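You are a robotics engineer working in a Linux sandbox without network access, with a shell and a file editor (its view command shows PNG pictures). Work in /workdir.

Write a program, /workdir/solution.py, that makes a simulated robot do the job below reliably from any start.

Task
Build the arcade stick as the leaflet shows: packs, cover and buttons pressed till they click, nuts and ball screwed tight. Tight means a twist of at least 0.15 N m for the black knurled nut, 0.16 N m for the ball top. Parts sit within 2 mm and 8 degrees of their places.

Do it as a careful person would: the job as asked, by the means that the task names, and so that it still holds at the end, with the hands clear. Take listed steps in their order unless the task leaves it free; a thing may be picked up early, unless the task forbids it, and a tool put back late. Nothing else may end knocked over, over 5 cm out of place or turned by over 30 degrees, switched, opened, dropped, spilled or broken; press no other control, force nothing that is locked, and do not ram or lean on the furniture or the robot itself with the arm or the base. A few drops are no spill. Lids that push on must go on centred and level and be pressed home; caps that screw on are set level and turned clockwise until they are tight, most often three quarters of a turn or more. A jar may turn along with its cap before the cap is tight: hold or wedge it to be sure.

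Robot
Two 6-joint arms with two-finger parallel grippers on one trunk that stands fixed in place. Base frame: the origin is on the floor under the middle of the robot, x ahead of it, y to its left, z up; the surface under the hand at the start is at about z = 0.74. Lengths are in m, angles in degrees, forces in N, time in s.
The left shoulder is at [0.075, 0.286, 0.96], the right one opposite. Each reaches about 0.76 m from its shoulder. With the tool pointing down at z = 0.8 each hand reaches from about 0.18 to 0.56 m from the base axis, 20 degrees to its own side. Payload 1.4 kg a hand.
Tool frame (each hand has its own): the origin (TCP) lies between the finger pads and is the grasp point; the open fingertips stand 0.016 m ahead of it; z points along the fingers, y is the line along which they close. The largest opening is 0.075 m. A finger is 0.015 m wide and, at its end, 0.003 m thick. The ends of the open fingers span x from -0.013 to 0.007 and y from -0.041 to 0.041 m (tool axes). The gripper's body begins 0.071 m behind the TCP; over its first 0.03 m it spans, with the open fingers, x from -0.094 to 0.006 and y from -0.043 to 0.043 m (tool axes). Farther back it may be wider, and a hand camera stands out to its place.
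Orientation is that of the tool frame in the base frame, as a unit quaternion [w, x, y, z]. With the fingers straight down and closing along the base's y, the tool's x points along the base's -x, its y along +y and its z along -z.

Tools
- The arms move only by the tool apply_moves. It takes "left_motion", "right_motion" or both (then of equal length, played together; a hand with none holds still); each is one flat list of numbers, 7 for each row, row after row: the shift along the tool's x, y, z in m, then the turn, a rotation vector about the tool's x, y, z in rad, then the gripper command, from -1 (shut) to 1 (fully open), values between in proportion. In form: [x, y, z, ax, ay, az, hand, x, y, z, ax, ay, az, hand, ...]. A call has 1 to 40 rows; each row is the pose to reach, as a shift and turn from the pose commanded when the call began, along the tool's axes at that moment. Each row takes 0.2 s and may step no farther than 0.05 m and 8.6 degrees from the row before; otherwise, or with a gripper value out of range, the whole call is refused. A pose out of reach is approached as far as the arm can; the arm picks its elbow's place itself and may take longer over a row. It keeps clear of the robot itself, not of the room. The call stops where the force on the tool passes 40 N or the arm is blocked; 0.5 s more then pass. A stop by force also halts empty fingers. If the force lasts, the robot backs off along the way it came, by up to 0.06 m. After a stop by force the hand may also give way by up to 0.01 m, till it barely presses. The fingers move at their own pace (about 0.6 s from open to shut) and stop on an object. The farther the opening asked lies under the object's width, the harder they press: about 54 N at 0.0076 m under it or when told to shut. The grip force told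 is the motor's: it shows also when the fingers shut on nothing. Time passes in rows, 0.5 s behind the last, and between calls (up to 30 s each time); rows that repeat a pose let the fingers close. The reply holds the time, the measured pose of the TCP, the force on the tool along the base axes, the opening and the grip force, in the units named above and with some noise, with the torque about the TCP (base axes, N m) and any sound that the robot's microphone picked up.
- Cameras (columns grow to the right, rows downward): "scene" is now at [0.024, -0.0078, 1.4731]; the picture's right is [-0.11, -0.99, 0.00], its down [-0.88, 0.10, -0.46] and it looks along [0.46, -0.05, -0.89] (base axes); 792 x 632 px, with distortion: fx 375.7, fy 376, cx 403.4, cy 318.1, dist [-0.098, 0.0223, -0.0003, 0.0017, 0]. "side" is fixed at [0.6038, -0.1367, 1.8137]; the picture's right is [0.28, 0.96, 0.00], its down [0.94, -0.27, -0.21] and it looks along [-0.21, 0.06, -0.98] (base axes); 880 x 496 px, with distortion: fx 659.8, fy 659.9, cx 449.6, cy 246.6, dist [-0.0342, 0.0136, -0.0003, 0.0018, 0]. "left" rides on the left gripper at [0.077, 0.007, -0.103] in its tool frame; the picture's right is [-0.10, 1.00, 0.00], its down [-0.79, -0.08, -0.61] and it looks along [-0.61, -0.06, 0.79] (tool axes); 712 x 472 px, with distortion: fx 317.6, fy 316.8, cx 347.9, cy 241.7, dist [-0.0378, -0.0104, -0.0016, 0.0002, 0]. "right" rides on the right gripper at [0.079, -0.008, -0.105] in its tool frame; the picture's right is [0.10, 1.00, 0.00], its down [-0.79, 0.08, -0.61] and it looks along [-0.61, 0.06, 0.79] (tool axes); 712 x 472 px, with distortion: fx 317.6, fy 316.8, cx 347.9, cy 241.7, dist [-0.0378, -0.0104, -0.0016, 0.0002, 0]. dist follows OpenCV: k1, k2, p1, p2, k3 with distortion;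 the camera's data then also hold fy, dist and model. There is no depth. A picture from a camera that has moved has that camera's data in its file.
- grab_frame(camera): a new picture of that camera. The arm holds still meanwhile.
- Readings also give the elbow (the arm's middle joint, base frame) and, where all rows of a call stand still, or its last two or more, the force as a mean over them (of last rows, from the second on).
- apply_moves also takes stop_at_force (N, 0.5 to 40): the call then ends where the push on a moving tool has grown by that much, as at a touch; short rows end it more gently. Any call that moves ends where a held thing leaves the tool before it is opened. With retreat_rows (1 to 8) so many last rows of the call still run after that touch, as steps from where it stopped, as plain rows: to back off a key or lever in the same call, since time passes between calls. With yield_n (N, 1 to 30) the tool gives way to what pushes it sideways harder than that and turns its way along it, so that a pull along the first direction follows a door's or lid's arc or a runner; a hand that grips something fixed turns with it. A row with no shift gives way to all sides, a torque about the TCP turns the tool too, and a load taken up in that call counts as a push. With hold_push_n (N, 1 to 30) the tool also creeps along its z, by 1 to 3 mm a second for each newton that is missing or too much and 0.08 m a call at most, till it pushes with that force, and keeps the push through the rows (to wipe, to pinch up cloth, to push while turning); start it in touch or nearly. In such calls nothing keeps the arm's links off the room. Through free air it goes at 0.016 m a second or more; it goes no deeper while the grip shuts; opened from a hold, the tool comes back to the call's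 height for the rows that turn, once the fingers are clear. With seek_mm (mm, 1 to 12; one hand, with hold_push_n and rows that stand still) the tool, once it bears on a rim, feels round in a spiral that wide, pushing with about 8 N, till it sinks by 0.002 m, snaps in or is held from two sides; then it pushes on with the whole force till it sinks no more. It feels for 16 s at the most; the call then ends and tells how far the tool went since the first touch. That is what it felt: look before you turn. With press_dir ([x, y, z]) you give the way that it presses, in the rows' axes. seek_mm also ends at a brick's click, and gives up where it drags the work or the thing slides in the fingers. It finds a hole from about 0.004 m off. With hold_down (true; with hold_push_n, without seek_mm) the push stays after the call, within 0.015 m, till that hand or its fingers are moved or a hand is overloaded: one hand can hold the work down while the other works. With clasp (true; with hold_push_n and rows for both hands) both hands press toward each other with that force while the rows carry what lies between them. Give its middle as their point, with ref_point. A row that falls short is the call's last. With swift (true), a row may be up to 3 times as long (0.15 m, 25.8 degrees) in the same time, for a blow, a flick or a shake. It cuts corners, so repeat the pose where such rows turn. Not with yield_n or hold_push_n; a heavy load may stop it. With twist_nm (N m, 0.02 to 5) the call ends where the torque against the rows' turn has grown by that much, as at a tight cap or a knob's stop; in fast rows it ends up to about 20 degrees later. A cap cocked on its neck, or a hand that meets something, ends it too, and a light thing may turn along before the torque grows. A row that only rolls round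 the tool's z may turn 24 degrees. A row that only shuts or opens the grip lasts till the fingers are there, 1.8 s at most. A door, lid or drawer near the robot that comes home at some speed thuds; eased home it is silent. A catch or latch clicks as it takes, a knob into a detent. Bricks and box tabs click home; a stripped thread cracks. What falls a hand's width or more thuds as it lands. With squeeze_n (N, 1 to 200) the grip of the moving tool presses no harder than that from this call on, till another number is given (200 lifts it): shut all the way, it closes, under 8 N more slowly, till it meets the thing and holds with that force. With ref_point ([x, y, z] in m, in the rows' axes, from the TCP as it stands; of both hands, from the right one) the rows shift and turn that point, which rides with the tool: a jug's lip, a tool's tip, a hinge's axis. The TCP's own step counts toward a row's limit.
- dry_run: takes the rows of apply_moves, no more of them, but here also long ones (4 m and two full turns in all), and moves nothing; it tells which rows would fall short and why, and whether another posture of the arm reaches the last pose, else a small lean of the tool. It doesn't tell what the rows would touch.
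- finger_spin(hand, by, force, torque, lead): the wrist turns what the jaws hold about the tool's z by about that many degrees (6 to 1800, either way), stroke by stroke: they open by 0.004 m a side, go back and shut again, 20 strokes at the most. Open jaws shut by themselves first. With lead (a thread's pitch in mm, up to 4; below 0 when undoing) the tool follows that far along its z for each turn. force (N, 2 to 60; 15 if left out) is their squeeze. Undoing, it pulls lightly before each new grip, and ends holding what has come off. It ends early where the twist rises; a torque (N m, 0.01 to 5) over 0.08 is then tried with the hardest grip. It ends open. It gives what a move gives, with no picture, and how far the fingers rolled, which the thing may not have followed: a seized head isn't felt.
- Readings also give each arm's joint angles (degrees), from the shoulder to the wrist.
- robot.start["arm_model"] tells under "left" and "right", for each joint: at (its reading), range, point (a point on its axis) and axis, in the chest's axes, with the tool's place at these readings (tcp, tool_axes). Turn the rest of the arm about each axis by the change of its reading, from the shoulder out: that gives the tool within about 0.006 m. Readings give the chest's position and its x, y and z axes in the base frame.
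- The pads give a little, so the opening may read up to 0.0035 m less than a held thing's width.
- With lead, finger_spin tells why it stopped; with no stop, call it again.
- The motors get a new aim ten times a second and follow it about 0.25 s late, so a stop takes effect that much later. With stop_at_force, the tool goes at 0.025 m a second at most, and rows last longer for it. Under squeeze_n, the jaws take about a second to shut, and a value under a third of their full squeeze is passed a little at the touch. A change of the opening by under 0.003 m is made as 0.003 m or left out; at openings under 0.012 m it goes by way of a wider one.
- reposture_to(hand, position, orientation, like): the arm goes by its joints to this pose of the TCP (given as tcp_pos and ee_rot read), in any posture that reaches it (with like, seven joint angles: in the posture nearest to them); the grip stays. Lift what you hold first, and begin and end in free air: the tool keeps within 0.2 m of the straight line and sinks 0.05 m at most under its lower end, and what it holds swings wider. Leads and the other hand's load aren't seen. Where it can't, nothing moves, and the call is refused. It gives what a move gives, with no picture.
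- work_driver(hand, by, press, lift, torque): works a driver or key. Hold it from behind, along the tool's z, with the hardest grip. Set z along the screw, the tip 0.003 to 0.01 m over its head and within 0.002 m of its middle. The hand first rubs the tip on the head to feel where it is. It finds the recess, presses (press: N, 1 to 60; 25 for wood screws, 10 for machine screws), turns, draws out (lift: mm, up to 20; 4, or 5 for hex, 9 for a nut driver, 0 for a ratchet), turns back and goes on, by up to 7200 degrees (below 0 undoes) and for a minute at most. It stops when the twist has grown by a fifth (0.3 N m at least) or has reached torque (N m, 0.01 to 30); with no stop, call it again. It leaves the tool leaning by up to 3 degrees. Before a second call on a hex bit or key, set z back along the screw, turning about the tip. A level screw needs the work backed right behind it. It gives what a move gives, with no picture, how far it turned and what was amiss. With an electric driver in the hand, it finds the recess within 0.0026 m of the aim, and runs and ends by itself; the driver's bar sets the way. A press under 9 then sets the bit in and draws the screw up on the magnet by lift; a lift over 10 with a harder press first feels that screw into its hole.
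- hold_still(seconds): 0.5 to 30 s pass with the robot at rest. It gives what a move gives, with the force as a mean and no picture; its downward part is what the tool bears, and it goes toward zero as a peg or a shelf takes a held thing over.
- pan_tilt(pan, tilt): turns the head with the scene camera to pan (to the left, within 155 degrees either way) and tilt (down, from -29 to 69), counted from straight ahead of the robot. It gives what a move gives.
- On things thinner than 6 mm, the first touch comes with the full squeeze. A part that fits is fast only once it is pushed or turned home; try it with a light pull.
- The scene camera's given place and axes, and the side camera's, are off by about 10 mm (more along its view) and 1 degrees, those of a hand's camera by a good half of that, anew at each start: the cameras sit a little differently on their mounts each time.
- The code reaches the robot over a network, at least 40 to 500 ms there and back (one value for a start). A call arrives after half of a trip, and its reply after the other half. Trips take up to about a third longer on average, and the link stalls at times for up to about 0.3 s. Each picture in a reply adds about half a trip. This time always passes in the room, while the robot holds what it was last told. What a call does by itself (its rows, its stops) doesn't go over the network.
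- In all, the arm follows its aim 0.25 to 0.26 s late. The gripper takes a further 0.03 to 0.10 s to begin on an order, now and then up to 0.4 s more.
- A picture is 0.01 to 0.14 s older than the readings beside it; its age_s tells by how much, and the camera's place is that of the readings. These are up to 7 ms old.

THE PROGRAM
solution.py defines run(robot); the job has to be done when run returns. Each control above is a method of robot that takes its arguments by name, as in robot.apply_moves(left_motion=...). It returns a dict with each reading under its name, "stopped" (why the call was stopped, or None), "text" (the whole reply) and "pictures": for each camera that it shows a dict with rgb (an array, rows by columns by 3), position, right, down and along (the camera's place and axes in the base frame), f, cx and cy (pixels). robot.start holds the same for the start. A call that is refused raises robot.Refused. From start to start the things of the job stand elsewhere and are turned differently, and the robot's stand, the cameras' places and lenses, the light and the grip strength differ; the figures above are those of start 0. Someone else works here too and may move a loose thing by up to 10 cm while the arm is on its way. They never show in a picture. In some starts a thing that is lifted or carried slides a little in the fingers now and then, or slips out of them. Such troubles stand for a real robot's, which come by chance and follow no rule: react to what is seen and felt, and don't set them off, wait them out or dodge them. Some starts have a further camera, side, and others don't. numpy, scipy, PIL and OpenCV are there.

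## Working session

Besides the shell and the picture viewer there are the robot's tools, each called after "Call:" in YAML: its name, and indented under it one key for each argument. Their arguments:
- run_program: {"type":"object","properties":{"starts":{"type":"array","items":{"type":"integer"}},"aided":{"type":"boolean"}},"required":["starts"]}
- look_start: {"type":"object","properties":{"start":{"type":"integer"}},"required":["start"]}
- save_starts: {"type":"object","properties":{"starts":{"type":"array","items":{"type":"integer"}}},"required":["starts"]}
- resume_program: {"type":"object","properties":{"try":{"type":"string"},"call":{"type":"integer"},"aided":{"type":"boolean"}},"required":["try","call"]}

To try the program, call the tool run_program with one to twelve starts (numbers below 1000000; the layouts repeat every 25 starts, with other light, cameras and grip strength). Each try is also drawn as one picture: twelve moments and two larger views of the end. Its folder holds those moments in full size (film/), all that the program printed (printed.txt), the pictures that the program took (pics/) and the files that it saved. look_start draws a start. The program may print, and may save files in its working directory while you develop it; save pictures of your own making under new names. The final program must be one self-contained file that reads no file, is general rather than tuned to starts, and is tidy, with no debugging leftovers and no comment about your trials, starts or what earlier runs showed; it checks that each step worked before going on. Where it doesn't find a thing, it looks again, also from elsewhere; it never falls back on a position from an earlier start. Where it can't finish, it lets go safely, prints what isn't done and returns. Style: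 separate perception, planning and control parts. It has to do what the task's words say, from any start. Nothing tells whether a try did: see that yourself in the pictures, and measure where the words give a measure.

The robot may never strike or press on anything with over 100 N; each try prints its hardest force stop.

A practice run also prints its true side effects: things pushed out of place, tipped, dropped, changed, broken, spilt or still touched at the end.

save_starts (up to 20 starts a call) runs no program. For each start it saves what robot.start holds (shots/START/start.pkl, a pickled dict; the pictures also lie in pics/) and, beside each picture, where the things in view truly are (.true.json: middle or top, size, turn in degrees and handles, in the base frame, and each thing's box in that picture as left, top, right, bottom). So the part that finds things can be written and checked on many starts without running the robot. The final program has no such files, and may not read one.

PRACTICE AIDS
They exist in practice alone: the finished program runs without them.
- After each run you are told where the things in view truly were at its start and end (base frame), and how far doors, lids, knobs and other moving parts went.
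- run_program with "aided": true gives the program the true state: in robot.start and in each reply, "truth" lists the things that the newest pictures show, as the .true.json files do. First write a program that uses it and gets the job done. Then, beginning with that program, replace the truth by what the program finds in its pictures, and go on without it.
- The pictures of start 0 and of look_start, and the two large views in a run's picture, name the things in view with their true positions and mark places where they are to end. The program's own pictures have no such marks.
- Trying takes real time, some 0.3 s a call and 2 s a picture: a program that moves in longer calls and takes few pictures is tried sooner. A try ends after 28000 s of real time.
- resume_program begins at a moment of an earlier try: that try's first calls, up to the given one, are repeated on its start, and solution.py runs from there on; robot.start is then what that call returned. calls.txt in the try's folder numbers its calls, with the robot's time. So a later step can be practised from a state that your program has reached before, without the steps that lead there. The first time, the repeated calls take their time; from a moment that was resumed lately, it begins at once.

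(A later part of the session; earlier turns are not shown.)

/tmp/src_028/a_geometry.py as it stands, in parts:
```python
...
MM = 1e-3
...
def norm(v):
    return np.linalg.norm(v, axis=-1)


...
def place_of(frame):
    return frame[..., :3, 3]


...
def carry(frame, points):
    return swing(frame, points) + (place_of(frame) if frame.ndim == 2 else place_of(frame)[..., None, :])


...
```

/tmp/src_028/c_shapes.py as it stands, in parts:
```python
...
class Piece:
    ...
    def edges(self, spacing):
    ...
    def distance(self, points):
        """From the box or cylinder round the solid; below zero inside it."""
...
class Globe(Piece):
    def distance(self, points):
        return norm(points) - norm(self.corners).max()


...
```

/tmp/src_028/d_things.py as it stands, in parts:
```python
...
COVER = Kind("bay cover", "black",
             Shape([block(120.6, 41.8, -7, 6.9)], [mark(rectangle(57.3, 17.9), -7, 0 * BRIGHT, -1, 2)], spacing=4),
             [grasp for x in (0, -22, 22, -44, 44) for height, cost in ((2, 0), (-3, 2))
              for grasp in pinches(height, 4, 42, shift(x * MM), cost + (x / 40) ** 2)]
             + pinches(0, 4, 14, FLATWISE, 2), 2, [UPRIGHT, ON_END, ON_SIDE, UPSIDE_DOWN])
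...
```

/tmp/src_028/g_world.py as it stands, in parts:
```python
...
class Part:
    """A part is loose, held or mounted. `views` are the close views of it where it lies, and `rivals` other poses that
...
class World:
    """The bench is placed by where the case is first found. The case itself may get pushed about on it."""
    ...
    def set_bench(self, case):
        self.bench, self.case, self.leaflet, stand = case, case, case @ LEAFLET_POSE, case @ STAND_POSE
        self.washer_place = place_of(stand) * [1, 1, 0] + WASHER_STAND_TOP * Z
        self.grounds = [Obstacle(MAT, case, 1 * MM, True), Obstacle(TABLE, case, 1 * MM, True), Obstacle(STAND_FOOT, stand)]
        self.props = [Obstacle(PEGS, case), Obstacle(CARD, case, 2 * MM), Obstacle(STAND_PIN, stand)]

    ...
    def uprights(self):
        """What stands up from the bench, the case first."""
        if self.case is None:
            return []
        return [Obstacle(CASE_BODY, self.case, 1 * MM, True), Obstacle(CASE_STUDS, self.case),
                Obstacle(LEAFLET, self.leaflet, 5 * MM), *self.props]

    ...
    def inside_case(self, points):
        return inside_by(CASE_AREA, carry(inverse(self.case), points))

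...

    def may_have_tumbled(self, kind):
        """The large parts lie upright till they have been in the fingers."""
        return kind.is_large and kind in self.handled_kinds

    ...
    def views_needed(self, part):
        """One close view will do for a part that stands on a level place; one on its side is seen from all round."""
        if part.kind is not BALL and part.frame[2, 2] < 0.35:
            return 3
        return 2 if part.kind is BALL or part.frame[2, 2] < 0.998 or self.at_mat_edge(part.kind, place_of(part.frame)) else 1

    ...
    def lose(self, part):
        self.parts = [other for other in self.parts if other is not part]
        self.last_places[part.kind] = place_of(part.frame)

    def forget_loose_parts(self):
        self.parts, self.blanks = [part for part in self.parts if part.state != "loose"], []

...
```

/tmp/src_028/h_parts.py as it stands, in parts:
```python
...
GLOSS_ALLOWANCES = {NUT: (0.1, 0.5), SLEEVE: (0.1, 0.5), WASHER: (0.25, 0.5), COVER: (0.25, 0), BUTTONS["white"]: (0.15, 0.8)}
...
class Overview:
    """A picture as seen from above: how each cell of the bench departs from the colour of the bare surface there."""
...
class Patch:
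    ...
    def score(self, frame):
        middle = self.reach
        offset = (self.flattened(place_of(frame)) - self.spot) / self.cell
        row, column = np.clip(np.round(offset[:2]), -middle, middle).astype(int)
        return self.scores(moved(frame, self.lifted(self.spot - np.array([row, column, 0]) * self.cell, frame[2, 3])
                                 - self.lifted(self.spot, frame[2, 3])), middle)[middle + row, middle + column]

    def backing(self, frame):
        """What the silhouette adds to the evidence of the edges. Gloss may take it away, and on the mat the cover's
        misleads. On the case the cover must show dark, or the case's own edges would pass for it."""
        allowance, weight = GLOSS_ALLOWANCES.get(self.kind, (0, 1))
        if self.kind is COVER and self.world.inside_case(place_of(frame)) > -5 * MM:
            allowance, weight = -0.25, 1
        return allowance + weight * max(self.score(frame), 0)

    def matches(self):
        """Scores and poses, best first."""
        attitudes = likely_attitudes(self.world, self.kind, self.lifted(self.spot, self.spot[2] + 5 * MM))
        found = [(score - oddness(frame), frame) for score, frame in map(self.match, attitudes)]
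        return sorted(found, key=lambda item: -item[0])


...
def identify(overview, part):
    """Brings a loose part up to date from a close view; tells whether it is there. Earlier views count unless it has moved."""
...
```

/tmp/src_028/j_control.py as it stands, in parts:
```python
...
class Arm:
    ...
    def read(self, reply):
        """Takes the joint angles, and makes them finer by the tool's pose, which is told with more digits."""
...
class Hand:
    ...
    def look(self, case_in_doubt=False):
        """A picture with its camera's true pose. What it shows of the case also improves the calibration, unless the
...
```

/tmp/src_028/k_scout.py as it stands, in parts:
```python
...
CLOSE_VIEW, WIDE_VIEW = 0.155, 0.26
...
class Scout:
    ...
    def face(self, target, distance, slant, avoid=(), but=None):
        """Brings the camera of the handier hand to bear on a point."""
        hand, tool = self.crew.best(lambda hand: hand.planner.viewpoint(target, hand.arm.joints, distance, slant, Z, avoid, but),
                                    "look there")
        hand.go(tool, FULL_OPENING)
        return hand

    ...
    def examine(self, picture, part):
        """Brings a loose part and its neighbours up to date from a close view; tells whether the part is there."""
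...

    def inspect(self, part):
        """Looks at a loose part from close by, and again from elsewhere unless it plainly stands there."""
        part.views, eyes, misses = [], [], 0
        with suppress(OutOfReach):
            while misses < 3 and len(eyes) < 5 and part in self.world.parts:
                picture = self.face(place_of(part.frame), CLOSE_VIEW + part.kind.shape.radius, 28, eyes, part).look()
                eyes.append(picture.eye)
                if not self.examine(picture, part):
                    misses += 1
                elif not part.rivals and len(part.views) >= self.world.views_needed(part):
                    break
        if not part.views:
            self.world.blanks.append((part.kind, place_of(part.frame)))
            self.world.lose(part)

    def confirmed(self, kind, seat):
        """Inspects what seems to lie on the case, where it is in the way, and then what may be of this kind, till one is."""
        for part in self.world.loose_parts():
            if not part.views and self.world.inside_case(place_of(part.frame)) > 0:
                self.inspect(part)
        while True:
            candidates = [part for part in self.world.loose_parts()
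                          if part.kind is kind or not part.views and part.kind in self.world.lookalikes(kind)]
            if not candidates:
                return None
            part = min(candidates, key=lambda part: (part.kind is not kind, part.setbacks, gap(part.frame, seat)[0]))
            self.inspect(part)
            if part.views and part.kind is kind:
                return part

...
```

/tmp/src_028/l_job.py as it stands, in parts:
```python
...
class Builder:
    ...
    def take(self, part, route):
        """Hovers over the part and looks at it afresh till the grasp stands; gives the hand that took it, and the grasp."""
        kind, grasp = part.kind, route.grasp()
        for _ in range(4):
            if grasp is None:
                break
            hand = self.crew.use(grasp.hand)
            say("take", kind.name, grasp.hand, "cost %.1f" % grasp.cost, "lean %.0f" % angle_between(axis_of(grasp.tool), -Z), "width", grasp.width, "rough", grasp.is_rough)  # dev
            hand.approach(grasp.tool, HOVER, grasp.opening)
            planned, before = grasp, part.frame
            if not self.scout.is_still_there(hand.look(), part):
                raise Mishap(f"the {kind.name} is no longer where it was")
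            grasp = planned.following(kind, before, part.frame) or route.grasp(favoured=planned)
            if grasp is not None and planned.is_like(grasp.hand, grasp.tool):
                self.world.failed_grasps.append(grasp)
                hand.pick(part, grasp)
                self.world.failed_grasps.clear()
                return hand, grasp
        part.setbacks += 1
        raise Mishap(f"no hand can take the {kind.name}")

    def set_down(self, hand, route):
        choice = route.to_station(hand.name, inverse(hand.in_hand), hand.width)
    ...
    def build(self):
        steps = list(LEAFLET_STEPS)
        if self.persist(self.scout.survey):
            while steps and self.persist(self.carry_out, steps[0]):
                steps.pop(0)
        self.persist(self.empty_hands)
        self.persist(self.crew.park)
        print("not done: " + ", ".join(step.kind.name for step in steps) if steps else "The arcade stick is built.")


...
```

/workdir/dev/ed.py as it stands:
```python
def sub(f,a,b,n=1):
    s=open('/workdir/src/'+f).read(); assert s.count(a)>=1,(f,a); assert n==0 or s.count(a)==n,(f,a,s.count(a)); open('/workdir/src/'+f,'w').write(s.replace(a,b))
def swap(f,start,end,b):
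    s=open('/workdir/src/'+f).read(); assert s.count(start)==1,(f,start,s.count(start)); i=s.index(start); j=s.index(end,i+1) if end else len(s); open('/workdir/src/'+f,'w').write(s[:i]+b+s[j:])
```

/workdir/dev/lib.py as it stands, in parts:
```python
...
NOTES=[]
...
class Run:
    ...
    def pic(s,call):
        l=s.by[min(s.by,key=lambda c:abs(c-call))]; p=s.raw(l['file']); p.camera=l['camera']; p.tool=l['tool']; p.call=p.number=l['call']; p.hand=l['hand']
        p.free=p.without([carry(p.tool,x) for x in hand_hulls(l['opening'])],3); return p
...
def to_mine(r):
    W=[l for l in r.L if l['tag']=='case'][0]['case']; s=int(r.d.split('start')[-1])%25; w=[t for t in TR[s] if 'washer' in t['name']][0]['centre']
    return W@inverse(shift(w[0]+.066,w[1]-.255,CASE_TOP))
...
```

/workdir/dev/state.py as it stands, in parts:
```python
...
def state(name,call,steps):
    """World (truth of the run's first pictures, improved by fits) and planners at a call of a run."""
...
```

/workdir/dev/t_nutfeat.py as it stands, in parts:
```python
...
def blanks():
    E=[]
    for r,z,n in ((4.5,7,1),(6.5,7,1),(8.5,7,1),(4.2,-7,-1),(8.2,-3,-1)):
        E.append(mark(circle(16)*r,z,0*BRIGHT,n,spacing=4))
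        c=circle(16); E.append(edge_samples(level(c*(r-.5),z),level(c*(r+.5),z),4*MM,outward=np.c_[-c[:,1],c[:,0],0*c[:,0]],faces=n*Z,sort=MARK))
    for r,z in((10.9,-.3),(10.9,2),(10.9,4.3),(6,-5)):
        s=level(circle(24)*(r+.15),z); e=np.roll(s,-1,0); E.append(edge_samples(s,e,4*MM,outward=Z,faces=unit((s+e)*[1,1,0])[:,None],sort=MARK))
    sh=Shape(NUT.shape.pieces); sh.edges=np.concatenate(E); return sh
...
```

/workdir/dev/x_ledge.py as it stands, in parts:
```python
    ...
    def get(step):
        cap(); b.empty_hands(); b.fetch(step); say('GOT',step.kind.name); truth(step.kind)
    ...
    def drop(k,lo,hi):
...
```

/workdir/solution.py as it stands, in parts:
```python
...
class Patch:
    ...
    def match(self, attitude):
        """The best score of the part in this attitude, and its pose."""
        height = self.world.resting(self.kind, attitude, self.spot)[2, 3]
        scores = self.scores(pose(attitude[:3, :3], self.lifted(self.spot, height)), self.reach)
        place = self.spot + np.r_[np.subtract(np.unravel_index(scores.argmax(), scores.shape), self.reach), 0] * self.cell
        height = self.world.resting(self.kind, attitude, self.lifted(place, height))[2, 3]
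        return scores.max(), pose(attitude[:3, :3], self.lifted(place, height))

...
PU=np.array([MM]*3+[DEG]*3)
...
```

```bash
cd /workdir; cat > /tmp/ed3.py <<'EOF'
exec(open('dev/ed.py').read())
sub('g_world.py','''    def may_have_tumbled(self, kind):''','''    def overlap(self, kind, frame):
        """How deep a part at this pose would reach into the bench or into what stands on it."""
        points = carry(frame, kind.shape.edges["point"][::4])
        return -min(thing.shape.distance(carry(thing.inward, points)).min() for thing in self.grounds + self.uprights())

    def may_have_tumbled(self, kind):''')
swap('h_parts.py','    def backing(self, frame):','    def matches(self):','''    def backing(self, frame):
        """What the silhouette adds to the evidence of the edges. Gloss may take it away, and on the mat the cover's
        misleads. The case's own edges might pass for the cover, so it must lie outside the case, and show dark on it."""
        allowance, weight = GLOSS_ALLOWANCES.get(self.kind, (0, 1))
        if self.kind is COVER:
            if self.world.inside_case(place_of(frame)) > -5 * MM:
                allowance, weight = -0.25, 1
            allowance -= np.interp(self.world.overlap(COVER, frame), (4 * MM, 14 * MM), (0, 0.6))
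        return allowance + weight * max(self.score(frame), 0)

''')
swap('k_scout.py','    def inspect(self, part):','    def confirmed(self','''    def inspect(self, part):
        """Looks at a loose part from close by, and again from elsewhere unless it plainly stands there."""
        part.views, eyes, misses, supposed = [], [], 0, place_of(part.frame)
        with suppress(OutOfReach):
            while misses < 3 and len(eyes) < 5 and part in self.world.parts:
                picture = self.face(place_of(part.frame), CLOSE_VIEW + part.kind.shape.radius, 28, eyes, part).look()
                eyes.append(picture.eye)
                if not self.examine(picture, part):
                    misses += 1
                elif not part.rivals and len(part.views) >= self.world.views_needed(part):
                    break
        if self.world.may_have_tumbled(part.kind) and norm(place_of(part.frame) - supposed) > part.kind.shape.radius:
            self.world.blanks.append((part.kind, supposed))
        if not part.views:
            self.world.dismiss(part)

''')
sub('g_world.py','''    def forget_loose_parts(self):''','''    def dismiss(self, part):
        """Takes a part to have been something else, so that it is looked for elsewhere."""
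        self.blanks.append((part.kind, place_of(part.frame)))
        self.lose(part)

    def forget_loose_parts(self):''')
sub('l_job.py','''        part.setbacks += 1
        raise''','''        part.setbacks += 1
        if self.world.may_have_tumbled(kind):
            self.world.dismiss(part)
        raise''')
EOF
python3 /tmp/ed3.py; cat > /tmp/b5.py <<'EOF'
exec(open('dev/state.py').read())
i,n=map(int,sys.argv[1:3])
for d in ['026_start1011','026_start1260','025_start1123','025_start1135','026_start1009','026_start1185','026_start1248','026_start1210'][i::n]:
    r=Run(d); drop=[l['call'] for l in r.L if l['tag']=='say' and l['text'].startswith('dropping')]
    W=World(); W.set_bench([l for l in r.L if l['tag']=='case'][0]['case']); M=to_mine(r); out=[]; W.handled_kinds={COVER}
    for f in [f for f in r.L if f['tag']=='fit' and f['call']>drop[0] and f['kind']=='bay cover' and f['had']==0][:5]:
        T=[carry(M,np.array(t['centre'])) for c,TT in r.truths.items() if abs(c-f['call'])<25 for t in TT if 'cover' in t['name']]
        err=lambda fr:min([norm(t-place_of(fr)) for t in T]+[.999])/MM
        part=Part(COVER,f['before']); W.parts=[part]; NOTES.clear(); identify(Overview(W,r.pic(f['call'])),part); g=NOTES[-1]
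        out.append('%d:[%.0f %.2f -> %.0f %.2f o%.0f]'%(f['call'],err(f['frame']),f['score'],err(g['frame']),g['score'],W.overlap(COVER,g['frame'])/MM))
    print(d,*out)
EOF
time bash dev/p2.sh /tmp/b5.py
```

```text
025_start1123 50:[136 0.83 -> 103 0.61 o0] 54:[165 1.00 -> 134 0.66 o1] 62:[165 0.95 -> 183 0.96 o1] 68:[163 0.82 -> 177 0.90 o5] 86:[277 0.77 -> 277 0.27 o-0]
025_start1135 107:[108 0.83 -> 95 0.71 o7] 116:[186 0.88 -> 23 0.84 o4] 130:[218 1.00 -> 218 0.50 o-51] 141:[196 1.23 -> 229 0.33 o0] 159:[174 0.96 -> 173 0.52 o-7]
026_start1011 92:[247 1.05 -> 247 1.02 o5] 96:[217 0.85 -> 215 0.89 o4] 102:[437 1.11 -> 437 1.11 o-0] 106:[378 0.91 -> 375 0.75 o6] 116:[330 1.27 -> 330 0.67 o30]
026_start1009 88:[18 1.47 -> 4 1.60 o-4] 110:[1 1.14 -> 1 1.11 o-0]
026_start1248 85:[1 1.41 -> 1 0.92 o12] 105:[0 1.38 -> 0 1.38 o-0]
026_start1260 87:[133 1.06 -> 133 1.06 o-4] 91:[142 1.19 -> 135 0.98 o-11] 95:[238 0.92 -> 210 0.60 o1] 102:[292 0.71 -> 292 0.71 o-31] 104:[271 1.11 -> 271 0.66 o12]
026_start1185 86:[26 1.63 -> 4 1.15 o3] 106:[1 1.03 -> 1 1.03 o-0] 136:[0 1.22 -> 0 1.22 o0]
026_start1210 104:[2 1.21 -> 2 1.21 o-1] 123:[20 1.08 -> 14 1.09 o-5] 141:[1 1.06 -> 1 1.06 o0]
real	0m43.850s
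user	1m19.380s
sys	0m0.338s
```

```bash
cd /workdir; cat > /tmp/ed4.py <<'EOF'
exec(open('dev/ed.py').read())
sub('l_job.py','        if self.world.may_have_tumbled(kind):\n','        if grasp is None and self.world.may_have_tumbled(kind):\n')
sub('l_job.py','                steps.pop(0)\n','                print(f"in place: {steps.pop(0).kind.name}")\n')
EOF
python3 /tmp/ed4.py; python3 dev/build.py final; cat > /tmp/unused.py <<'EOF'
import ast,re,collections
s=open('/workdir/solution.py').read(); t=ast.parse(s); loads=collections.Counter()
for n in ast.walk(t):
    if isinstance(n,ast.Name) and isinstance(n.ctx,ast.Load): loads[n.id]+=1
    if isinstance(n,ast.Attribute) and isinstance(n.ctx,ast.Load): loads[n.attr]+=1
for n in ast.walk(t):
    if isinstance(n,(ast.FunctionDef,ast.ClassDef)) and not loads[n.name] and not n.name.startswith('__'): print('def',n.name)
    if isinstance(n,ast.Name) and isinstance(n.ctx,ast.Store) and not loads[n.id] and n.id!='_': print('name',n.id,n.lineno)
    if isinstance(n,ast.Attribute) and isinstance(n.ctx,ast.Store) and not loads[n.attr]: print('attr',n.attr,n.lineno)
    if isinstance(n,ast.alias) and not loads[(n.asname or n.name).split('.')[0]]: print('import',n.name)
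    if isinstance(n,ast.ExceptHandler) and n.name and not any(isinstance(m,ast.Name) and m.id==n.name for m in ast.walk(n)): print('except',n.name,n.lineno)
    if isinstance(n,ast.FunctionDef):
        L={m.id for m in ast.walk(n) if isinstance(m,ast.Name) and isinstance(m.ctx,ast.Load)}
        for a in n.args.args:
            if a.arg not in L and a.arg!='self': print('arg',n.name,a.arg)
        for m in ast.walk(n):
            if isinstance(m,ast.Name) and isinstance(m.ctx,ast.Store) and m.id not in L and m.id!='_': print('local',n.name,m.id)
print('max line',max(map(len,s.splitlines())),sum(len(l)>135 for l in s.splitlines()),'long'); print(re.findall(r'\b(say|note|watch|traceback|PU|truth)\b',s))
L=s.splitlines()
for i,l in enumerate(L):
    if re.match(r'(def |class |@|# ===)',l) and i>2 and not L[i-1].startswith(('@','#')) and (L[i-1] or L[i-2] or not L[i-3]): print('blank',i+1,l[:40])
EOF
python3 /tmp/unused.py; cat src/a_geometry.py src/c_shapes.py
```

```text
2693 lines
def run
except refusal 2045
max line 143 7 long
[]
blank 19 # ======================================
blank 953 @dataclass(eq=False)
blank 2284 # ======================================
"""Builds the arcade stick that the leaflet shows.

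The file has five parts: geometry and models, perception, planning, control, and the job itself.
Lengths are in metres and angles in degrees. A pose is a 4 x 4 matrix; most helpers take stacks of them.
"""
import copy
import itertools
from collections import Counter
from contextlib import suppress
from dataclasses import dataclass, field, replace

import cv2
import numpy as np
from scipy.optimize import linear_sum_assignment
from scipy.spatial.transform import Rotation

cv2.setNumThreads(1)

# ======================================================================================================================
# Geometry
# ======================================================================================================================

MM = 1e-3
DEG = np.pi / 180
X, Y, Z = np.eye(3)


def norm(v):
    return np.linalg.norm(v, axis=-1)


def unit(v):
    v = np.asarray(v, float)
    return v / np.maximum(norm(v), 1e-12)[..., None]


def dot(a, b):
    return (a * b).sum(-1)


def angle_between(a, b):
    return np.arccos(np.clip(dot(unit(a), unit(b)), -1, 1)) / DEG


def pose(rotation=np.eye(3), place=(0, 0, 0)):
    rotation, place = np.asarray(rotation, float), np.asarray(place, float)
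    result = np.zeros(np.broadcast_shapes(rotation.shape[:-2], place.shape[:-1]) + (4, 4))
    result[..., :3, :3], result[..., :3, 3], result[..., 3, 3] = rotation, place, 1
    return result


def shift(x=0.0, y=0.0, z=0.0):
    return pose(place=np.stack(np.broadcast_arrays(x, y, z), -1))


def rotation_of(vector):
    vector = np.array(vector, float)
    return Rotation.from_rotvec(vector.reshape(-1, 3)).as_matrix().reshape(vector.shape[:-1] + (3, 3))


def turn(axis, degrees):
    return pose(rotation_of(np.asarray(degrees, float)[..., None] * DEG * axis))


def twist(step):
    """The pose of a shift and a rotation vector."""
    step = np.asarray(step, float)
    return pose(rotation_of(step[..., 3:]), step[..., :3])


def untwist(frame):
    vector = Rotation.from_matrix(frame[..., :3, :3].reshape(-1, 3, 3)).as_rotvec()
    return np.concatenate([place_of(frame), vector.reshape(frame.shape[:-2] + (3,))], -1)


def place_of(frame):
    return frame[..., :3, 3]


def axis_of(frame, index=2):
    return frame[..., :3, index]


def inverse(frame):
    rotation = np.swapaxes(frame[..., :3, :3], -1, -2)
    return pose(rotation, -(rotation @ frame[..., :3, 3:])[..., 0])


def swing(frame, vectors):
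    return np.asarray(vectors, float) @ np.swapaxes(frame[..., :3, :3], -1, -2)


def carry(frame, points):
    return swing(frame, points) + (place_of(frame) if frame.ndim == 2 else place_of(frame)[..., None, :])


def moved(frame, offset):
    return pose(place=offset) @ frame


def about(point, rotation):
    return pose(place=point) @ rotation @ pose(place=-np.asarray(point))


def swing_onto(start, end):
    """The shortest turn that takes one direction to another."""
    normal = np.cross(start, end)
    normal = np.where(norm(normal)[..., None] < 1e-9, np.cross(start, [0.48, 0.6, 0.64]), normal)
    return turn(unit(normal), angle_between(start, end))


def between(first, second, shares):
    step = untwist(inverse(first) @ second)
    return first @ twist(np.multiply.outer(shares, step))


def gap(first, second):
    """Distance and angle between two poses."""
    step = untwist(inverse(first) @ second)
    return norm(step[..., :3]), norm(step[..., 3:]) / DEG


def grid(*ranges):
    return np.stack(np.meshgrid(*ranges, indexing="ij"), -1).reshape(-1, len(ranges))


def products(first, second):
    return (first.reshape(-1, 1, 4, 4) @ second.reshape(1, -1, 4, 4)).reshape(-1, 4, 4)


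def circle(count):
    angles = np.arange(count) * 2 * np.pi / count
    return np.stack([np.cos(angles), np.sin(angles)], -1)


def spread_directions(count):
    """Directions that cover a sphere evenly, from straight down to straight up."""
    heights, angles = np.linspace(-1, 1, count), np.arange(count) * np.pi * (3 - np.sqrt(5))
    return np.c_[np.sqrt(1 - heights ** 2)[:, None] * np.c_[np.cos(angles), np.sin(angles)], heights]


# ======================================================================================================================
# Shapes
# ======================================================================================================================

BRIGHT = np.ones(3) / 3
SMOOTH, CREASE, MARK = range(3)
EDGE = np.dtype([("point", float, 3), ("tangent", float, 3), ("outward", float, 3), ("faces", float, (2, 3)),
                 ("tint", float, 3), ("sort", int), ("piece", int)])


def edge_samples(starts, ends, spacing, **fields):
    """Points along straight edges, each with the fields of its edge."""
    starts, ends = np.reshape(starts, (-1, 3)), np.reshape(ends, (-1, 3))
    counts = np.maximum(1, np.round(norm(ends - starts) / spacing)).astype(int)
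    edges = np.zeros(len(starts), EDGE)
    edges["point"], edges["tangent"], edges["piece"] = starts, ends - starts, -1
    for name, value in fields.items():
        edges[name] = value
    edges = np.repeat(edges, counts)
    edges["point"] += edges["tangent"] * np.concatenate([(np.arange(n) + 0.5) / n for n in counts])[:, None]
    edges["tangent"] = unit(edges["tangent"])
    return edges


def rectangle(half_x, half_y):
    return np.array([[1, 1], [-1, 1], [-1, -1], [1, -1]]) * [half_x, half_y]


def level(outline, z):
    return np.c_[outline, np.full(len(outline), z)] * MM


def mark(outline, z, tint, facing=1, spacing=3):
    """The border of a hole or label (mm) on a level face. `tint` weighs the colours that are stronger inside it."""
    starts = level(outline, z)
    ends = np.roll(starts, -1, 0)
    return edge_samples(starts, ends, spacing * MM, outward=unit(np.cross(ends - starts, Z)), faces=facing * Z,
                        tint=tint, sort=MARK)


class Piece:
    """A convex solid, given as level outlines from the bottom up."""

    def __init__(self, rings, is_round):
        self.rings, self.is_round = np.array(rings), is_round
        self.corners = self.rings.reshape(-1, 3)
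        self.following = np.roll(self.rings, -1, 1)
        self.walls = unit(np.cross((self.following - self.rings)[:-1], np.diff(self.rings, axis=0)))
        self.normals = np.vstack([self.walls.reshape(-1, 3), Z, -Z])
        self.offsets = (self.corners @ self.normals.T).max(0)
        self.middle = (self.corners.max(0) + self.corners.min(0)) / 2
        self.half = np.ptp(self.corners, axis=0) / 2

    def edges(self, spacing):
        cap = np.broadcast_to(Z, self.walls[:1].shape)
        tiers = np.concatenate([-cap, self.walls, cap])
        starts = np.concatenate([self.rings, self.rings[:-1]])
        ends = np.concatenate([self.following, self.rings[1:]])
        faces = np.concatenate([np.stack([tiers[:-1], tiers[1:]], -2),
                                np.stack([np.roll(self.walls, 1, 1), self.walls], -2)]).reshape(-1, 2, 3)
        sort = np.where(angle_between(faces[:, 0], faces[:, 1]) > 50, CREASE, SMOOTH)
        return edge_samples(starts, ends, spacing, faces=faces, outward=unit(faces.sum(1)), sort=sort)

    def crossing(self, eyes, points):
        """Whether each line of sight meets the solid, and at what share of the way to its point."""
        rate = (points - eyes) @ self.normals.T
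        share = (self.offsets - 0.1 * MM - eyes @ self.normals.T) / np.where(abs(rate) < 1e-9, 1e-9, rate)
        enters, leaves = np.where(rate < 0, share, -np.inf).max(-1), np.where(rate > 0, share, np.inf).min(-1)
        return enters < leaves, enters

    def distance(self, points):
        """From the box or cylinder round the solid; below zero inside it."""
        points = abs(points - self.middle)
        if self.is_round:
            beyond = np.stack([np.hypot(points[..., 0], points[..., 1]), points[..., 2]], -1) - self.half[1:]
        else:
            beyond = points - self.half
        return norm(np.maximum(beyond, 0)) + np.minimum(beyond.max(-1), 0)


class Globe(Piece):
    def distance(self, points):
        return norm(points) - norm(self.corners).max()


def lathe(*profile, sort=Piece):
    """A turned piece, from pairs of radius and height in mm."""
    return sort([level(circle(32) * radius, z) for radius, z in profile], True)


def ball(radius, foot):
    angles = np.linspace(np.arccos(-foot / radius), 174 * DEG, 14)
    return lathe(*zip(radius * np.sin(angles), -radius * np.cos(angles)), sort=Globe)


def rod(radius, bottom, top):
    return lathe((radius, bottom), (radius, top))


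def block(length, width, bottom, top, at=(0, 0)):
    return Piece([level(rectangle(length / 2, width / 2) + at, z) for z in (bottom, top)], False)


class Shape:
    """Convex pieces and marks, with the edges that a camera can see of them."""

    def __init__(self, pieces, marks=(), tint=(0, 0, 0), spacing=3):
        self.pieces, self.tint = list(pieces), np.array(tint, float)
        edges = [piece.edges(spacing * MM) for piece in self.pieces]
        for index, own in enumerate(edges):
            own["piece"] = index
        self.edges = np.concatenate(edges + list(marks))
        self.corners = np.vstack([piece.corners for piece in self.pieces] or [self.edges["point"]])
        self.radius = norm(self.corners).max()

    def untinted(self):
        shape = copy.copy(self)
        shape.tint = np.zeros(3)
        return shape

    def seen_from(self, eye):
        """The edges in view. Those of the outline take the shape's tint."""
        facing = dot(self.edges["faces"], (eye - self.edges["point"])[:, None]) > 0
        facing |= ~self.edges["faces"].any(-1)
        outline = facing[:, 0] != facing[:, 1]
        chosen = outline | (facing[:, 0] & (self.edges["sort"] != SMOOTH))
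        edges, outline = self.edges[chosen], outline[chosen]
        hidden = np.zeros(len(edges), bool)
        for index, piece in enumerate(self.pieces if len(self.pieces) > 1 else ()):
            meets, share = piece.crossing(eye, edges["point"])
            meets &= edges["piece"] != index
            hidden |= meets & (share < 0.999)
            outline &= ~meets
        edges["tint"][outline] = self.tint
        edges["sort"][outline] = MARK
        return edges[~hidden]

    def distance(self, points):
        return np.min([piece.distance(points) for piece in self.pieces], 0)

    def depth(self, frame):
        """How far the shape reaches below its origin when it is turned like `frame`."""
        return -(frame[..., 2, :3] @ self.corners.T).min(-1)
```

```bash
cd /workdir; sed -n 60,209p src/e_pictures.py; cat src/f_calibration.py
```

```text
        return sample(self.free if free is None else free, pixels, cv2.INTER_NEAREST, cv2.BORDER_CONSTANT) > 0

    def without(self, hulls, margin=2):
        """The free pixels, less those that the given convex pieces cover."""
        free = self.free.copy()
        for hull in hulls:
            hull = hull[(hull - self.eye) @ axis_of(self.camera) > 0.005]
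            if len(hull) > 2:
                outline = cv2.convexHull(np.round(self.project(hull)).astype(np.int32))
                cv2.fillConvexPoly(free, outline, 0)
                cv2.polylines(free, [outline], True, 0, 2 * margin)
        return free

    def edge_lines(self, shape, frame):
        """The shape's edges in view, their points, their pixels and the outward direction across each."""
        edges = shape.seen_from(carry(inverse(frame), self.eye))
        local = edges["point"] + 0.1 * MM * np.stack([0 * edges["point"], edges["tangent"], edges["outward"]])
        points = carry(frame, local)
        pixels, along, outward = self.project(points)
        across = unit(along - pixels)[:, ::-1] * [1, -1]
        across *= np.where(dot(outward - pixels, across) < 0, -1, 1)[:, None]
        return edges, points[0], pixels, across

    def edge_strength(self, edges, pixels, across, steps):
        """The change of colour at each half-pixel step across each edge, and its contrast of the expected sort."""
        steps = np.r_[steps[0] - [1, 0.5], steps, steps[-1] + [0.5, 1]]
        line, along = pixels[:, None] + steps[:, None] * across[:, None], across[:, None, ::-1] * [1, -1]
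        profile = (sample(self.light, line - along) + sample(self.light, line) + sample(self.light, line + along)) / 3
        inside, outside = profile[:, :-4], profile[:, 4:]
        return norm(inside - outside), contrast_of(inside, outside, edges["tint"][:, None])

    def find_edges(self, edges, pixels, across, reach):
        """How far from each predicted pixel the edge lies, and how clear it is, from 0 to 1."""
        steps = np.arange(-reach - 0.5, reach + 0.51, 0.5)
        strength, contrast = self.edge_strength(edges, pixels, across, steps)
        before, middle, after = strength[:, :-2], strength[:, 1:-1], strength[:, 2:]
        contrast = np.where((middle >= before) & (middle > after), np.maximum(contrast[:, 1:-1], 0), 0)
        best = (np.sqrt(contrast) * np.exp(-(steps[1:-1] / reach) ** 2)).argmax(1)
        rows = np.arange(len(best))
        before, middle, after, contrast = (values[rows, best] for values in (before, middle, after, contrast))
        offsets = steps[best + 1] + np.clip(0.25 * (before - after) / np.minimum(before - 2 * middle + after, -1e-9), -0.5, 0.5)
        return offsets, clearness(contrast)


def contrast_of(inside, outside, tints):
    """The contrast in the sense of each tint; without a tint, in either sense of brightness."""
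    fall = np.log((inside + DARK_NOISE) / (outside + DARK_NOISE))
    return np.where(tints.any(-1), dot(fall, tints), abs(fall.mean(-1)))


def clearness(contrast):
    contrast = np.maximum(contrast - CLEAR_EDGE, 0)
    return contrast / (contrast + 2 * CLEAR_EDGE)


@dataclass
class Fit:
    frame: np.ndarray
    information: np.ndarray
    support: float
    count: int
    evidence: float = 0.0


def offset_of(frame, reference):
    """The shift and the turn, both in the outer axes, that take `reference` to `frame`."""
    return np.concatenate([place_of(frame) - place_of(reference), untwist(frame @ inverse(reference))[..., 3:]], -1)


def nudged(frame, step):
    return pose(rotation_of(step[3:]) @ frame[:3, :3], place_of(frame) + step[:3])


def belief(shifts, turns, axes=np.eye(4)):
    """An information matrix from spreads in mm and degrees along the axes of a frame."""
    spreads = np.r_[np.broadcast_to(shifts, 3) * MM, np.broadcast_to(turns, 3) * DEG]
    both = np.kron(np.eye(2), axes[:3, :3])
    return both @ np.diag(spreads ** -2.0) @ both.T


def fit_pose(shape, views, frame, prior, expected=None, reaches=(5, 3, 2, 2)):
    """Pulls a shape onto the edges in `views`, pairs of a picture and its free pixels, against a prior."""
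    expected = frame if expected is None else expected
    for reach in reaches:
        slopes, misses, clears, outer = [], [], [], []
        for picture, free in views:
            edges, points, pixels, across = picture.edge_lines(shape, frame)
            shown = picture.is_free(pixels, free)
            if shown.sum() < 4:
                continue
            edges, points, pixels, across = edges[shown], points[shown], pixels[shown], across[shown]
            offsets, clear = picture.find_edges(edges, pixels, across, reach)
            slope = dot(picture.project(points + 1e-5 * np.eye(3)[:, None]) - pixels, across).T / 1e-5
            slopes.append(np.c_[slope, np.cross(points - place_of(frame), slope)])
            misses.append(offsets)
            clears.append(clear)
            outer.append((edges["sort"] == MARK) & ((edges["piece"] >= 0) | (not shape.pieces)))
        if not slopes:
            return Fit(frame, np.zeros((6, 6)), 0.0, 0)
        slopes, misses, clears, outer = map(np.concatenate, (slopes, misses, clears, outer))
        worth = np.where(outer, 1, 0.6)
        step, strayed = np.zeros(6), offset_of(frame, expected)
        for tolerance in (reach, reach / 2, reach / 4, reach / 4):
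            trust = worth * clears / (1 + ((misses - slopes @ step) / tolerance) ** 2) ** 2 / max(1.0, reach / 3) ** 2
            information = slopes.T @ (slopes * trust[:, None])
            step = np.linalg.solve(information + prior, slopes.T @ (trust * misses) - prior @ strayed)
        frame = nudged(frame, step)
    agreement = clears * np.exp(-0.5 * ((misses - slopes @ step) / 0.7) ** 2)
    evidence = 0.4 + (agreement - np.where(outer, 0.4, 0.2)).sum() / (outer.sum() + 5)
    return Fit(frame, information, worth @ agreement / worth.sum(), len(misses), evidence)


def scrutiny(shape, picture, free, frame):
    """Evidence that is strict enough to rank rival poses: an edge must run the right way, and none counts twice."""
    edges, _, pixels, across = picture.edge_lines(shape, frame)
    outer = (edges["sort"] == MARK) & (edges["piece"] >= 0)
    counted = picture.is_free(pixels, free) & (outer | (norm(pixels[:, None] - pixels[outer]) > 2.8).all(1))
    offsets, clear = picture.find_edges(edges, pixels, across, 2)
    found = pixels + offsets[:, None] * across
    square, askew = (contrast_of(sample(picture.light, found - way), sample(picture.light, found + way), edges["tint"]) ** 2
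                     for way in (across, across[:, ::-1] * [1, -1]))
    agreement = clear * np.exp(-0.5 * (offsets / 0.7) ** 2) * (square / (square + askew + 1e-9)) ** 3
    shown = outer[counted].sum()
    return min(0.4, 0.5 * shown / outer.sum()) + (agreement - np.where(outer, 0.4, 0.2))[counted].sum() / (shown + 5)


def best_shift(shape, picture, free, frame, reach, stride=2.0):
    """Slides the shape's edges over the picture; gives the best score and the pose that goes with it."""
    edges, _, pixels, across = picture.edge_lines(shape, frame)
    every = max(1, len(edges) // 70)
    edges, pixels, across = edges[::every], pixels[::every], across[::every]
    steps = np.arange(-(reach // stride), reach // stride + 1) * stride
    shifts = grid(steps, steps)
    places = pixels + shifts[:, None]
    spread = max(1.0, 0.7 * stride) * across
    inside, outside = sample(picture.light, places - spread), sample(picture.light, places + spread)
    contrast = contrast_of(inside, outside, edges["tint"]) * np.where(edges["tint"].any(1), 1, 0.5)
    shown = picture.is_free(places, free)
    scores = (np.clip(contrast, -0.1, 0.6) * shown).sum(1) / np.maximum(shown.sum(1), 0.5 * len(edges) + 1)
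    best = scores.argmax()
    return scores[best], slid(picture, frame, shifts[best])


def slid(picture, frame, pixels):
    """The pose swung round the camera so that it shows that many pixels farther on."""
    origin = picture.project(place_of(frame))
    old, new = picture.rays([origin, origin + pixels])
    return moved(frame, (new - old) * norm(place_of(frame) - picture.eye))


# ======================================================================================================================
# Perception: the case, and the arms' calibration against it
# ======================================================================================================================

LOOSE_BELIEF = belief(30, 10)
POSE_NOISE = np.diag(np.r_[[0.4 * MM] * 3, [0.08 * DEG] * 3] ** 2)


def local_contrast(image, free):
    def smooth(width):
        return cv2.GaussianBlur(image * free, (0, 0), width) / (cv2.GaussianBlur(free, (0, 0), width) + 1e-4)
    return np.clip(smooth(1) - smooth(5), -0.5, 0.5) * free


def search_case(picture, free, guess, reach, yaws, lifts=(0.0,)):
    """Matches the pattern of the case's holes in a view from above that is made from the picture."""
    cell, half = 2 * MM, np.array([58, 85])
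    pattern = np.full(2 * half + 1, 0.4, np.float32)
    for index, outline in enumerate([CASE_RIM] + CASE_HOLES[:-2]):
        cv2.fillConvexPoly(pattern, np.round((outline * MM / cell + half)[:, ::-1] * 16).astype(np.int32),
                           float(index == 0), shift=4)
    pattern = local_contrast(pattern, np.ones_like(pattern))
    extra = int(reach / cell)
    xs, ys = (np.arange(-n - extra, n + extra + 1) * cell for n in half)
    plane = grid(xs, ys, [0.0]).reshape(len(xs), len(ys), 3)
    grey, found = np.log(picture.light.mean(-1) + 0.02) / 2, []
    for yaw, lift in itertools.product(yaws, lifts):
        frame = guess @ turn(Z, yaw) @ shift(z=lift)
        pixels = picture.project(carry(frame, plane))
        view = local_contrast(sample(grey, pixels), picture.is_free(pixels, free).astype(np.float32))
        scores = cv2.matchTemplate(view, pattern, cv2.TM_CCORR)
        row, column = np.unravel_index(scores.argmax(), scores.shape)
        found.append((scores.max(), frame @ shift((row - extra) * cell, (column - extra) * cell)))
    return max(found, key=lambda item: item[0])[1]


def fit_case(picture, free, guess, reaches=(8, 5, 3, 2, 2)):
    fit = fit_pose(CASE_FACE, [(picture, free)], guess, LOOSE_BELIEF, reaches=reaches)
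    return fit if fit.support > 0.55 and fit.count > 70 else None


def standing(case):
    """The pose of the case when it stands level on the mat."""
    return shift(*place_of(case)[:2], CASE_TOP) @ turn(Z, np.arctan2(case[1, 0], case[0, 0]) / DEG)


def pushed_case(fit, case):
    """The pose to which the case has been pushed according to a fit, or None if it may well be where it was."""
    offset = np.linalg.solve(fit.information + belief((10, 10, 1), (0.25, 0.25, 3)), fit.information @ offset_of(fit.frame, case))
    is_pushed = norm(offset[:2]) > 3 * MM or abs(offset[5]) > 0.7 * DEG
    return standing(nudged(case, offset)) if is_pushed else None


def find_leaflet(picture, bench):
    """The leaflet stands behind the case, a little to either side."""
    def contrast(frame):
        edges, _, pixels, across = picture.edge_lines(LEAFLET_SIDES, frame)
        sides = sample(picture.light, pixels - across), sample(picture.light, pixels + across)
        return np.clip(contrast_of(*sides, edges["tint"]), 0, 1).mean()
    return max(bench @ LEAFLET_POSE @ shift(y=np.arange(-30, 31) * MM), key=contrast)


def camera_from_case(picture, fit, case):
    """The camera's pose that puts the fitted case at its known place, and the covariance of that pose."""
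    lever = np.eye(6)
    lever[:3, 3:] = np.cross(np.eye(3), picture.eye - place_of(fit.frame)).T
    covariance = lever @ np.linalg.inv(fit.information + LOOSE_BELIEF) @ lever.T
    return case @ inverse(fit.frame) @ picture.camera, covariance


def fit_fingers(picture, tool, opening):
    """Where the fingers truly are in the hand's camera; `tool` is where they are told to be."""
    shape, free = finger_outline(opening), picture.free
    starts = [moved(tool, depth * axis_of(picture.camera)) for depth in np.arange(-20, 21, 4) * MM]
    _, frame = max((best_shift(shape, picture, free, start, 28, 1.5) for start in starts), key=lambda item: item[0])
    return fit_pose(shape, [(picture, free)], frame, belief(8, 0.6), pose(tool[:3, :3], place_of(frame)), (4, 3, 2, 2, 2))


class Calibration:
    """Where one arm's fingers and camera truly are for a reading of its joints.

    The terms are the joints' zero errors, their give under load and their play, and small poses of the shoulder,
    the fingers and the camera. They are fitted to all that the hand's camera has seen of the case and the fingers.
    """

    POSE_UNITS = np.array([MM] * 3 + [DEG] * 3)
    EXPECTED = np.r_[np.zeros(6), [0.07, 0.04, 0.08, 0.33, 0.42, 0.3], [-0.14, -0.04, -0.01, -0.03, -0.07, -0.04],
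                     -0.8 * DEG * np.eye(6)[4], np.zeros(12)]
    SPREADS = np.r_[[1, 1, 1, 3, 3, 3], [0.02, 0.03, 0.04, 0.12, 0.12, 0.1], [0.02] * 6,
                    [18, 15, 5, 0.4, 0.5, 0.8] * POSE_UNITS, [1, 1, 1, 0.2, 0.2, 0.2] * POSE_UNITS,
                    [5, 5, 8, 0.5, 0.5, 0.5] * POSE_UNITS]

    def __init__(self, hand, told_mount):
        self.hand, self.told_mount = hand, told_mount
        self.terms = self.EXPECTED.copy()
        self.sightings, self.finger_sightings = [], []

    def footing(self, terms):
        return about(shoulder_of(self.hand), twist(terms[..., 18:24]))

    def mount(self, terms=None):
        return self.told_mount @ twist((self.terms if terms is None else terms)[..., 30:36])

    def tool(self, joints, travel=0.0, terms=None):
        """`travel` tells which way each joint last went, from -1 to 1."""
        terms = self.terms if terms is None else terms
        true = joints + terms[..., :6] + terms[..., 6:12] * gravity_torques(self.hand, joints) + terms[..., 12:18] * travel
        return self.footing(terms) @ chain(self.hand, true)[0] @ twist(terms[..., 24:30])

    def joints(self, tool, exact=True):
        true = solve_joints(self.hand, inverse(self.footing(self.terms)) @ tool @ inverse(twist(self.terms[24:30])))
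        joints = true - self.terms[:6]
        return joints - self.terms[6:12] * gravity_torques(self.hand, np.nan_to_num(joints)) if exact else joints

    def add_fingers(self, picture, fit):
        root = np.linalg.cholesky(fit.information + belief(50, 20)).T
        self.finger_sightings.append((picture.camera, fit.frame, root))
        self.refit()

    def add_camera(self, joints, travel, camera, covariance):
        root = np.linalg.cholesky(np.linalg.inv(covariance + POSE_NOISE)).T
        self.sightings = self.sightings[:24] + self.sightings[24:][-30:] + [(joints, travel, camera, root)]
        self.refit()

    def misfits(self, terms):
        """Groups of whitened misfits, for each row of `terms`."""
        groups = [offset_of(camera @ inverse(self.mount(terms)), fingers) @ root.T
                  for camera, fingers, root in self.finger_sightings]
        groups = np.stack(groups, 1) if groups else np.zeros((len(terms), 0, 6))
        if self.sightings:
            joints, travel, cameras, roots = map(np.array, zip(*self.sightings))
            predicted = self.tool(joints, travel, terms[:, None]) @ self.mount(terms[:, None])
            groups = np.concatenate([groups, (roots @ offset_of(predicted, cameras)[..., None])[..., 0]], 1)
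        return groups

    def refit(self):
        probes = np.vstack([np.zeros(36), np.eye(36)]) * 1e-3 * self.SPREADS
        for rounds in range(8):
            groups = self.misfits(self.terms + probes)
            weights = np.ones(groups.shape[1]) if rounds == 0 else 1 / np.sqrt(1 + dot(groups[0], groups[0]) / 30)
            groups = (groups * weights[:, None]).reshape(len(probes), -1)
            slopes = (groups[1:] - groups[0]) / 1e-3
            step = -np.linalg.solve(slopes @ slopes.T + np.eye(36),
                                    slopes @ groups[0] + (self.terms - self.EXPECTED) / self.SPREADS)
            self.terms = self.terms + step * self.SPREADS
            if rounds and abs(step).max() < 0.02:
                break
```

```bash
cd /workdir; grep -n "as refusal" -A4 src/*.py; cat dev/build.py; cat /tmp/unused.py | head -50
```

```text
src/j_control.py:102:        except self.robot.Refused as refusal:
src/j_control.py-103-            say("REFUSED", refusal)  # dev
src/j_control.py-104-            return
src/j_control.py-105-        note("find_aim", hand=self.hand, aims=posture[None], joints=self.joints, text=self.reply["text"], stopped=self.reply["stopped"])  # dev
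src/j_control.py-106-        self.aim, self.aim_known = posture, True
import glob,sys
# usage: build.py [final | extra files...]
src=''.join(open(f).read() for f in sorted(glob.glob('/workdir/src/[a-z]_*.py')))
if sys.argv[1:]==['final']:
    src=''.join(l for l in src.splitlines(True) if not l.rstrip().endswith('# dev'))
else:
    src+='\n'+open('/workdir/dev/devhead.py').read()+''.join('\n'+open(f).read() for f in sys.argv[1:])
open('/workdir/solution.py','w').write(src.rstrip()+'\n'); compile(src,'solution.py','exec'); print(len(src.splitlines()),'lines')
import ast,re,collections
s=open('/workdir/solution.py').read(); t=ast.parse(s); loads=collections.Counter()
for n in ast.walk(t):
    if isinstance(n,ast.Name) and isinstance(n.ctx,ast.Load): loads[n.id]+=1
    if isinstance(n,ast.Attribute) and isinstance(n.ctx,ast.Load): loads[n.attr]+=1
for n in ast.walk(t):
    if isinstance(n,(ast.FunctionDef,ast.ClassDef)) and not loads[n.name] and not n.name.startswith('__'): print('def',n.name)
    if isinstance(n,ast.Name) and isinstance(n.ctx,ast.Store) and not loads[n.id] and n.id!='_': print('name',n.id,n.lineno)
    if isinstance(n,ast.Attribute) and isinstance(n.ctx,ast.Store) and not loads[n.attr]: print('attr',n.attr,n.lineno)
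    if isinstance(n,ast.alias) and not loads[(n.asname or n.name).split('.')[0]]: print('import',n.name)
    if isinstance(n,ast.ExceptHandler) and n.name and not any(isinstance(m,ast.Name) and m.id==n.name for m in ast.walk(n)): print('except',n.name,n.lineno)
    if isinstance(n,ast.FunctionDef):
        L={m.id for m in ast.walk(n) if isinstance(m,ast.Name) and isinstance(m.ctx,ast.Load)}
        for a in n.args.args:
            if a.arg not in L and a.arg!='self': print('arg',n.name,a.arg)
        for m in ast.walk(n):
            if isinstance(m,ast.Name) and isinstance(m.ctx,ast.Store) and m.id not in L and m.id!='_': print('local',n.name,m.id)
print('max line',max(map(len,s.splitlines())),sum(len(l)>135 for l in s.splitlines()),'long'); print(re.findall(r'\b(say|note|watch|traceback|PU|truth)\b',s))
L=s.splitlines()
for i,l in enumerate(L):
    if re.match(r'(def |class |@|# ===)',l) and i>2 and not L[i-1].startswith(('@','#')) and (L[i-1] or L[i-2] or not L[i-3]): print('blank',i+1,l[:40])
```

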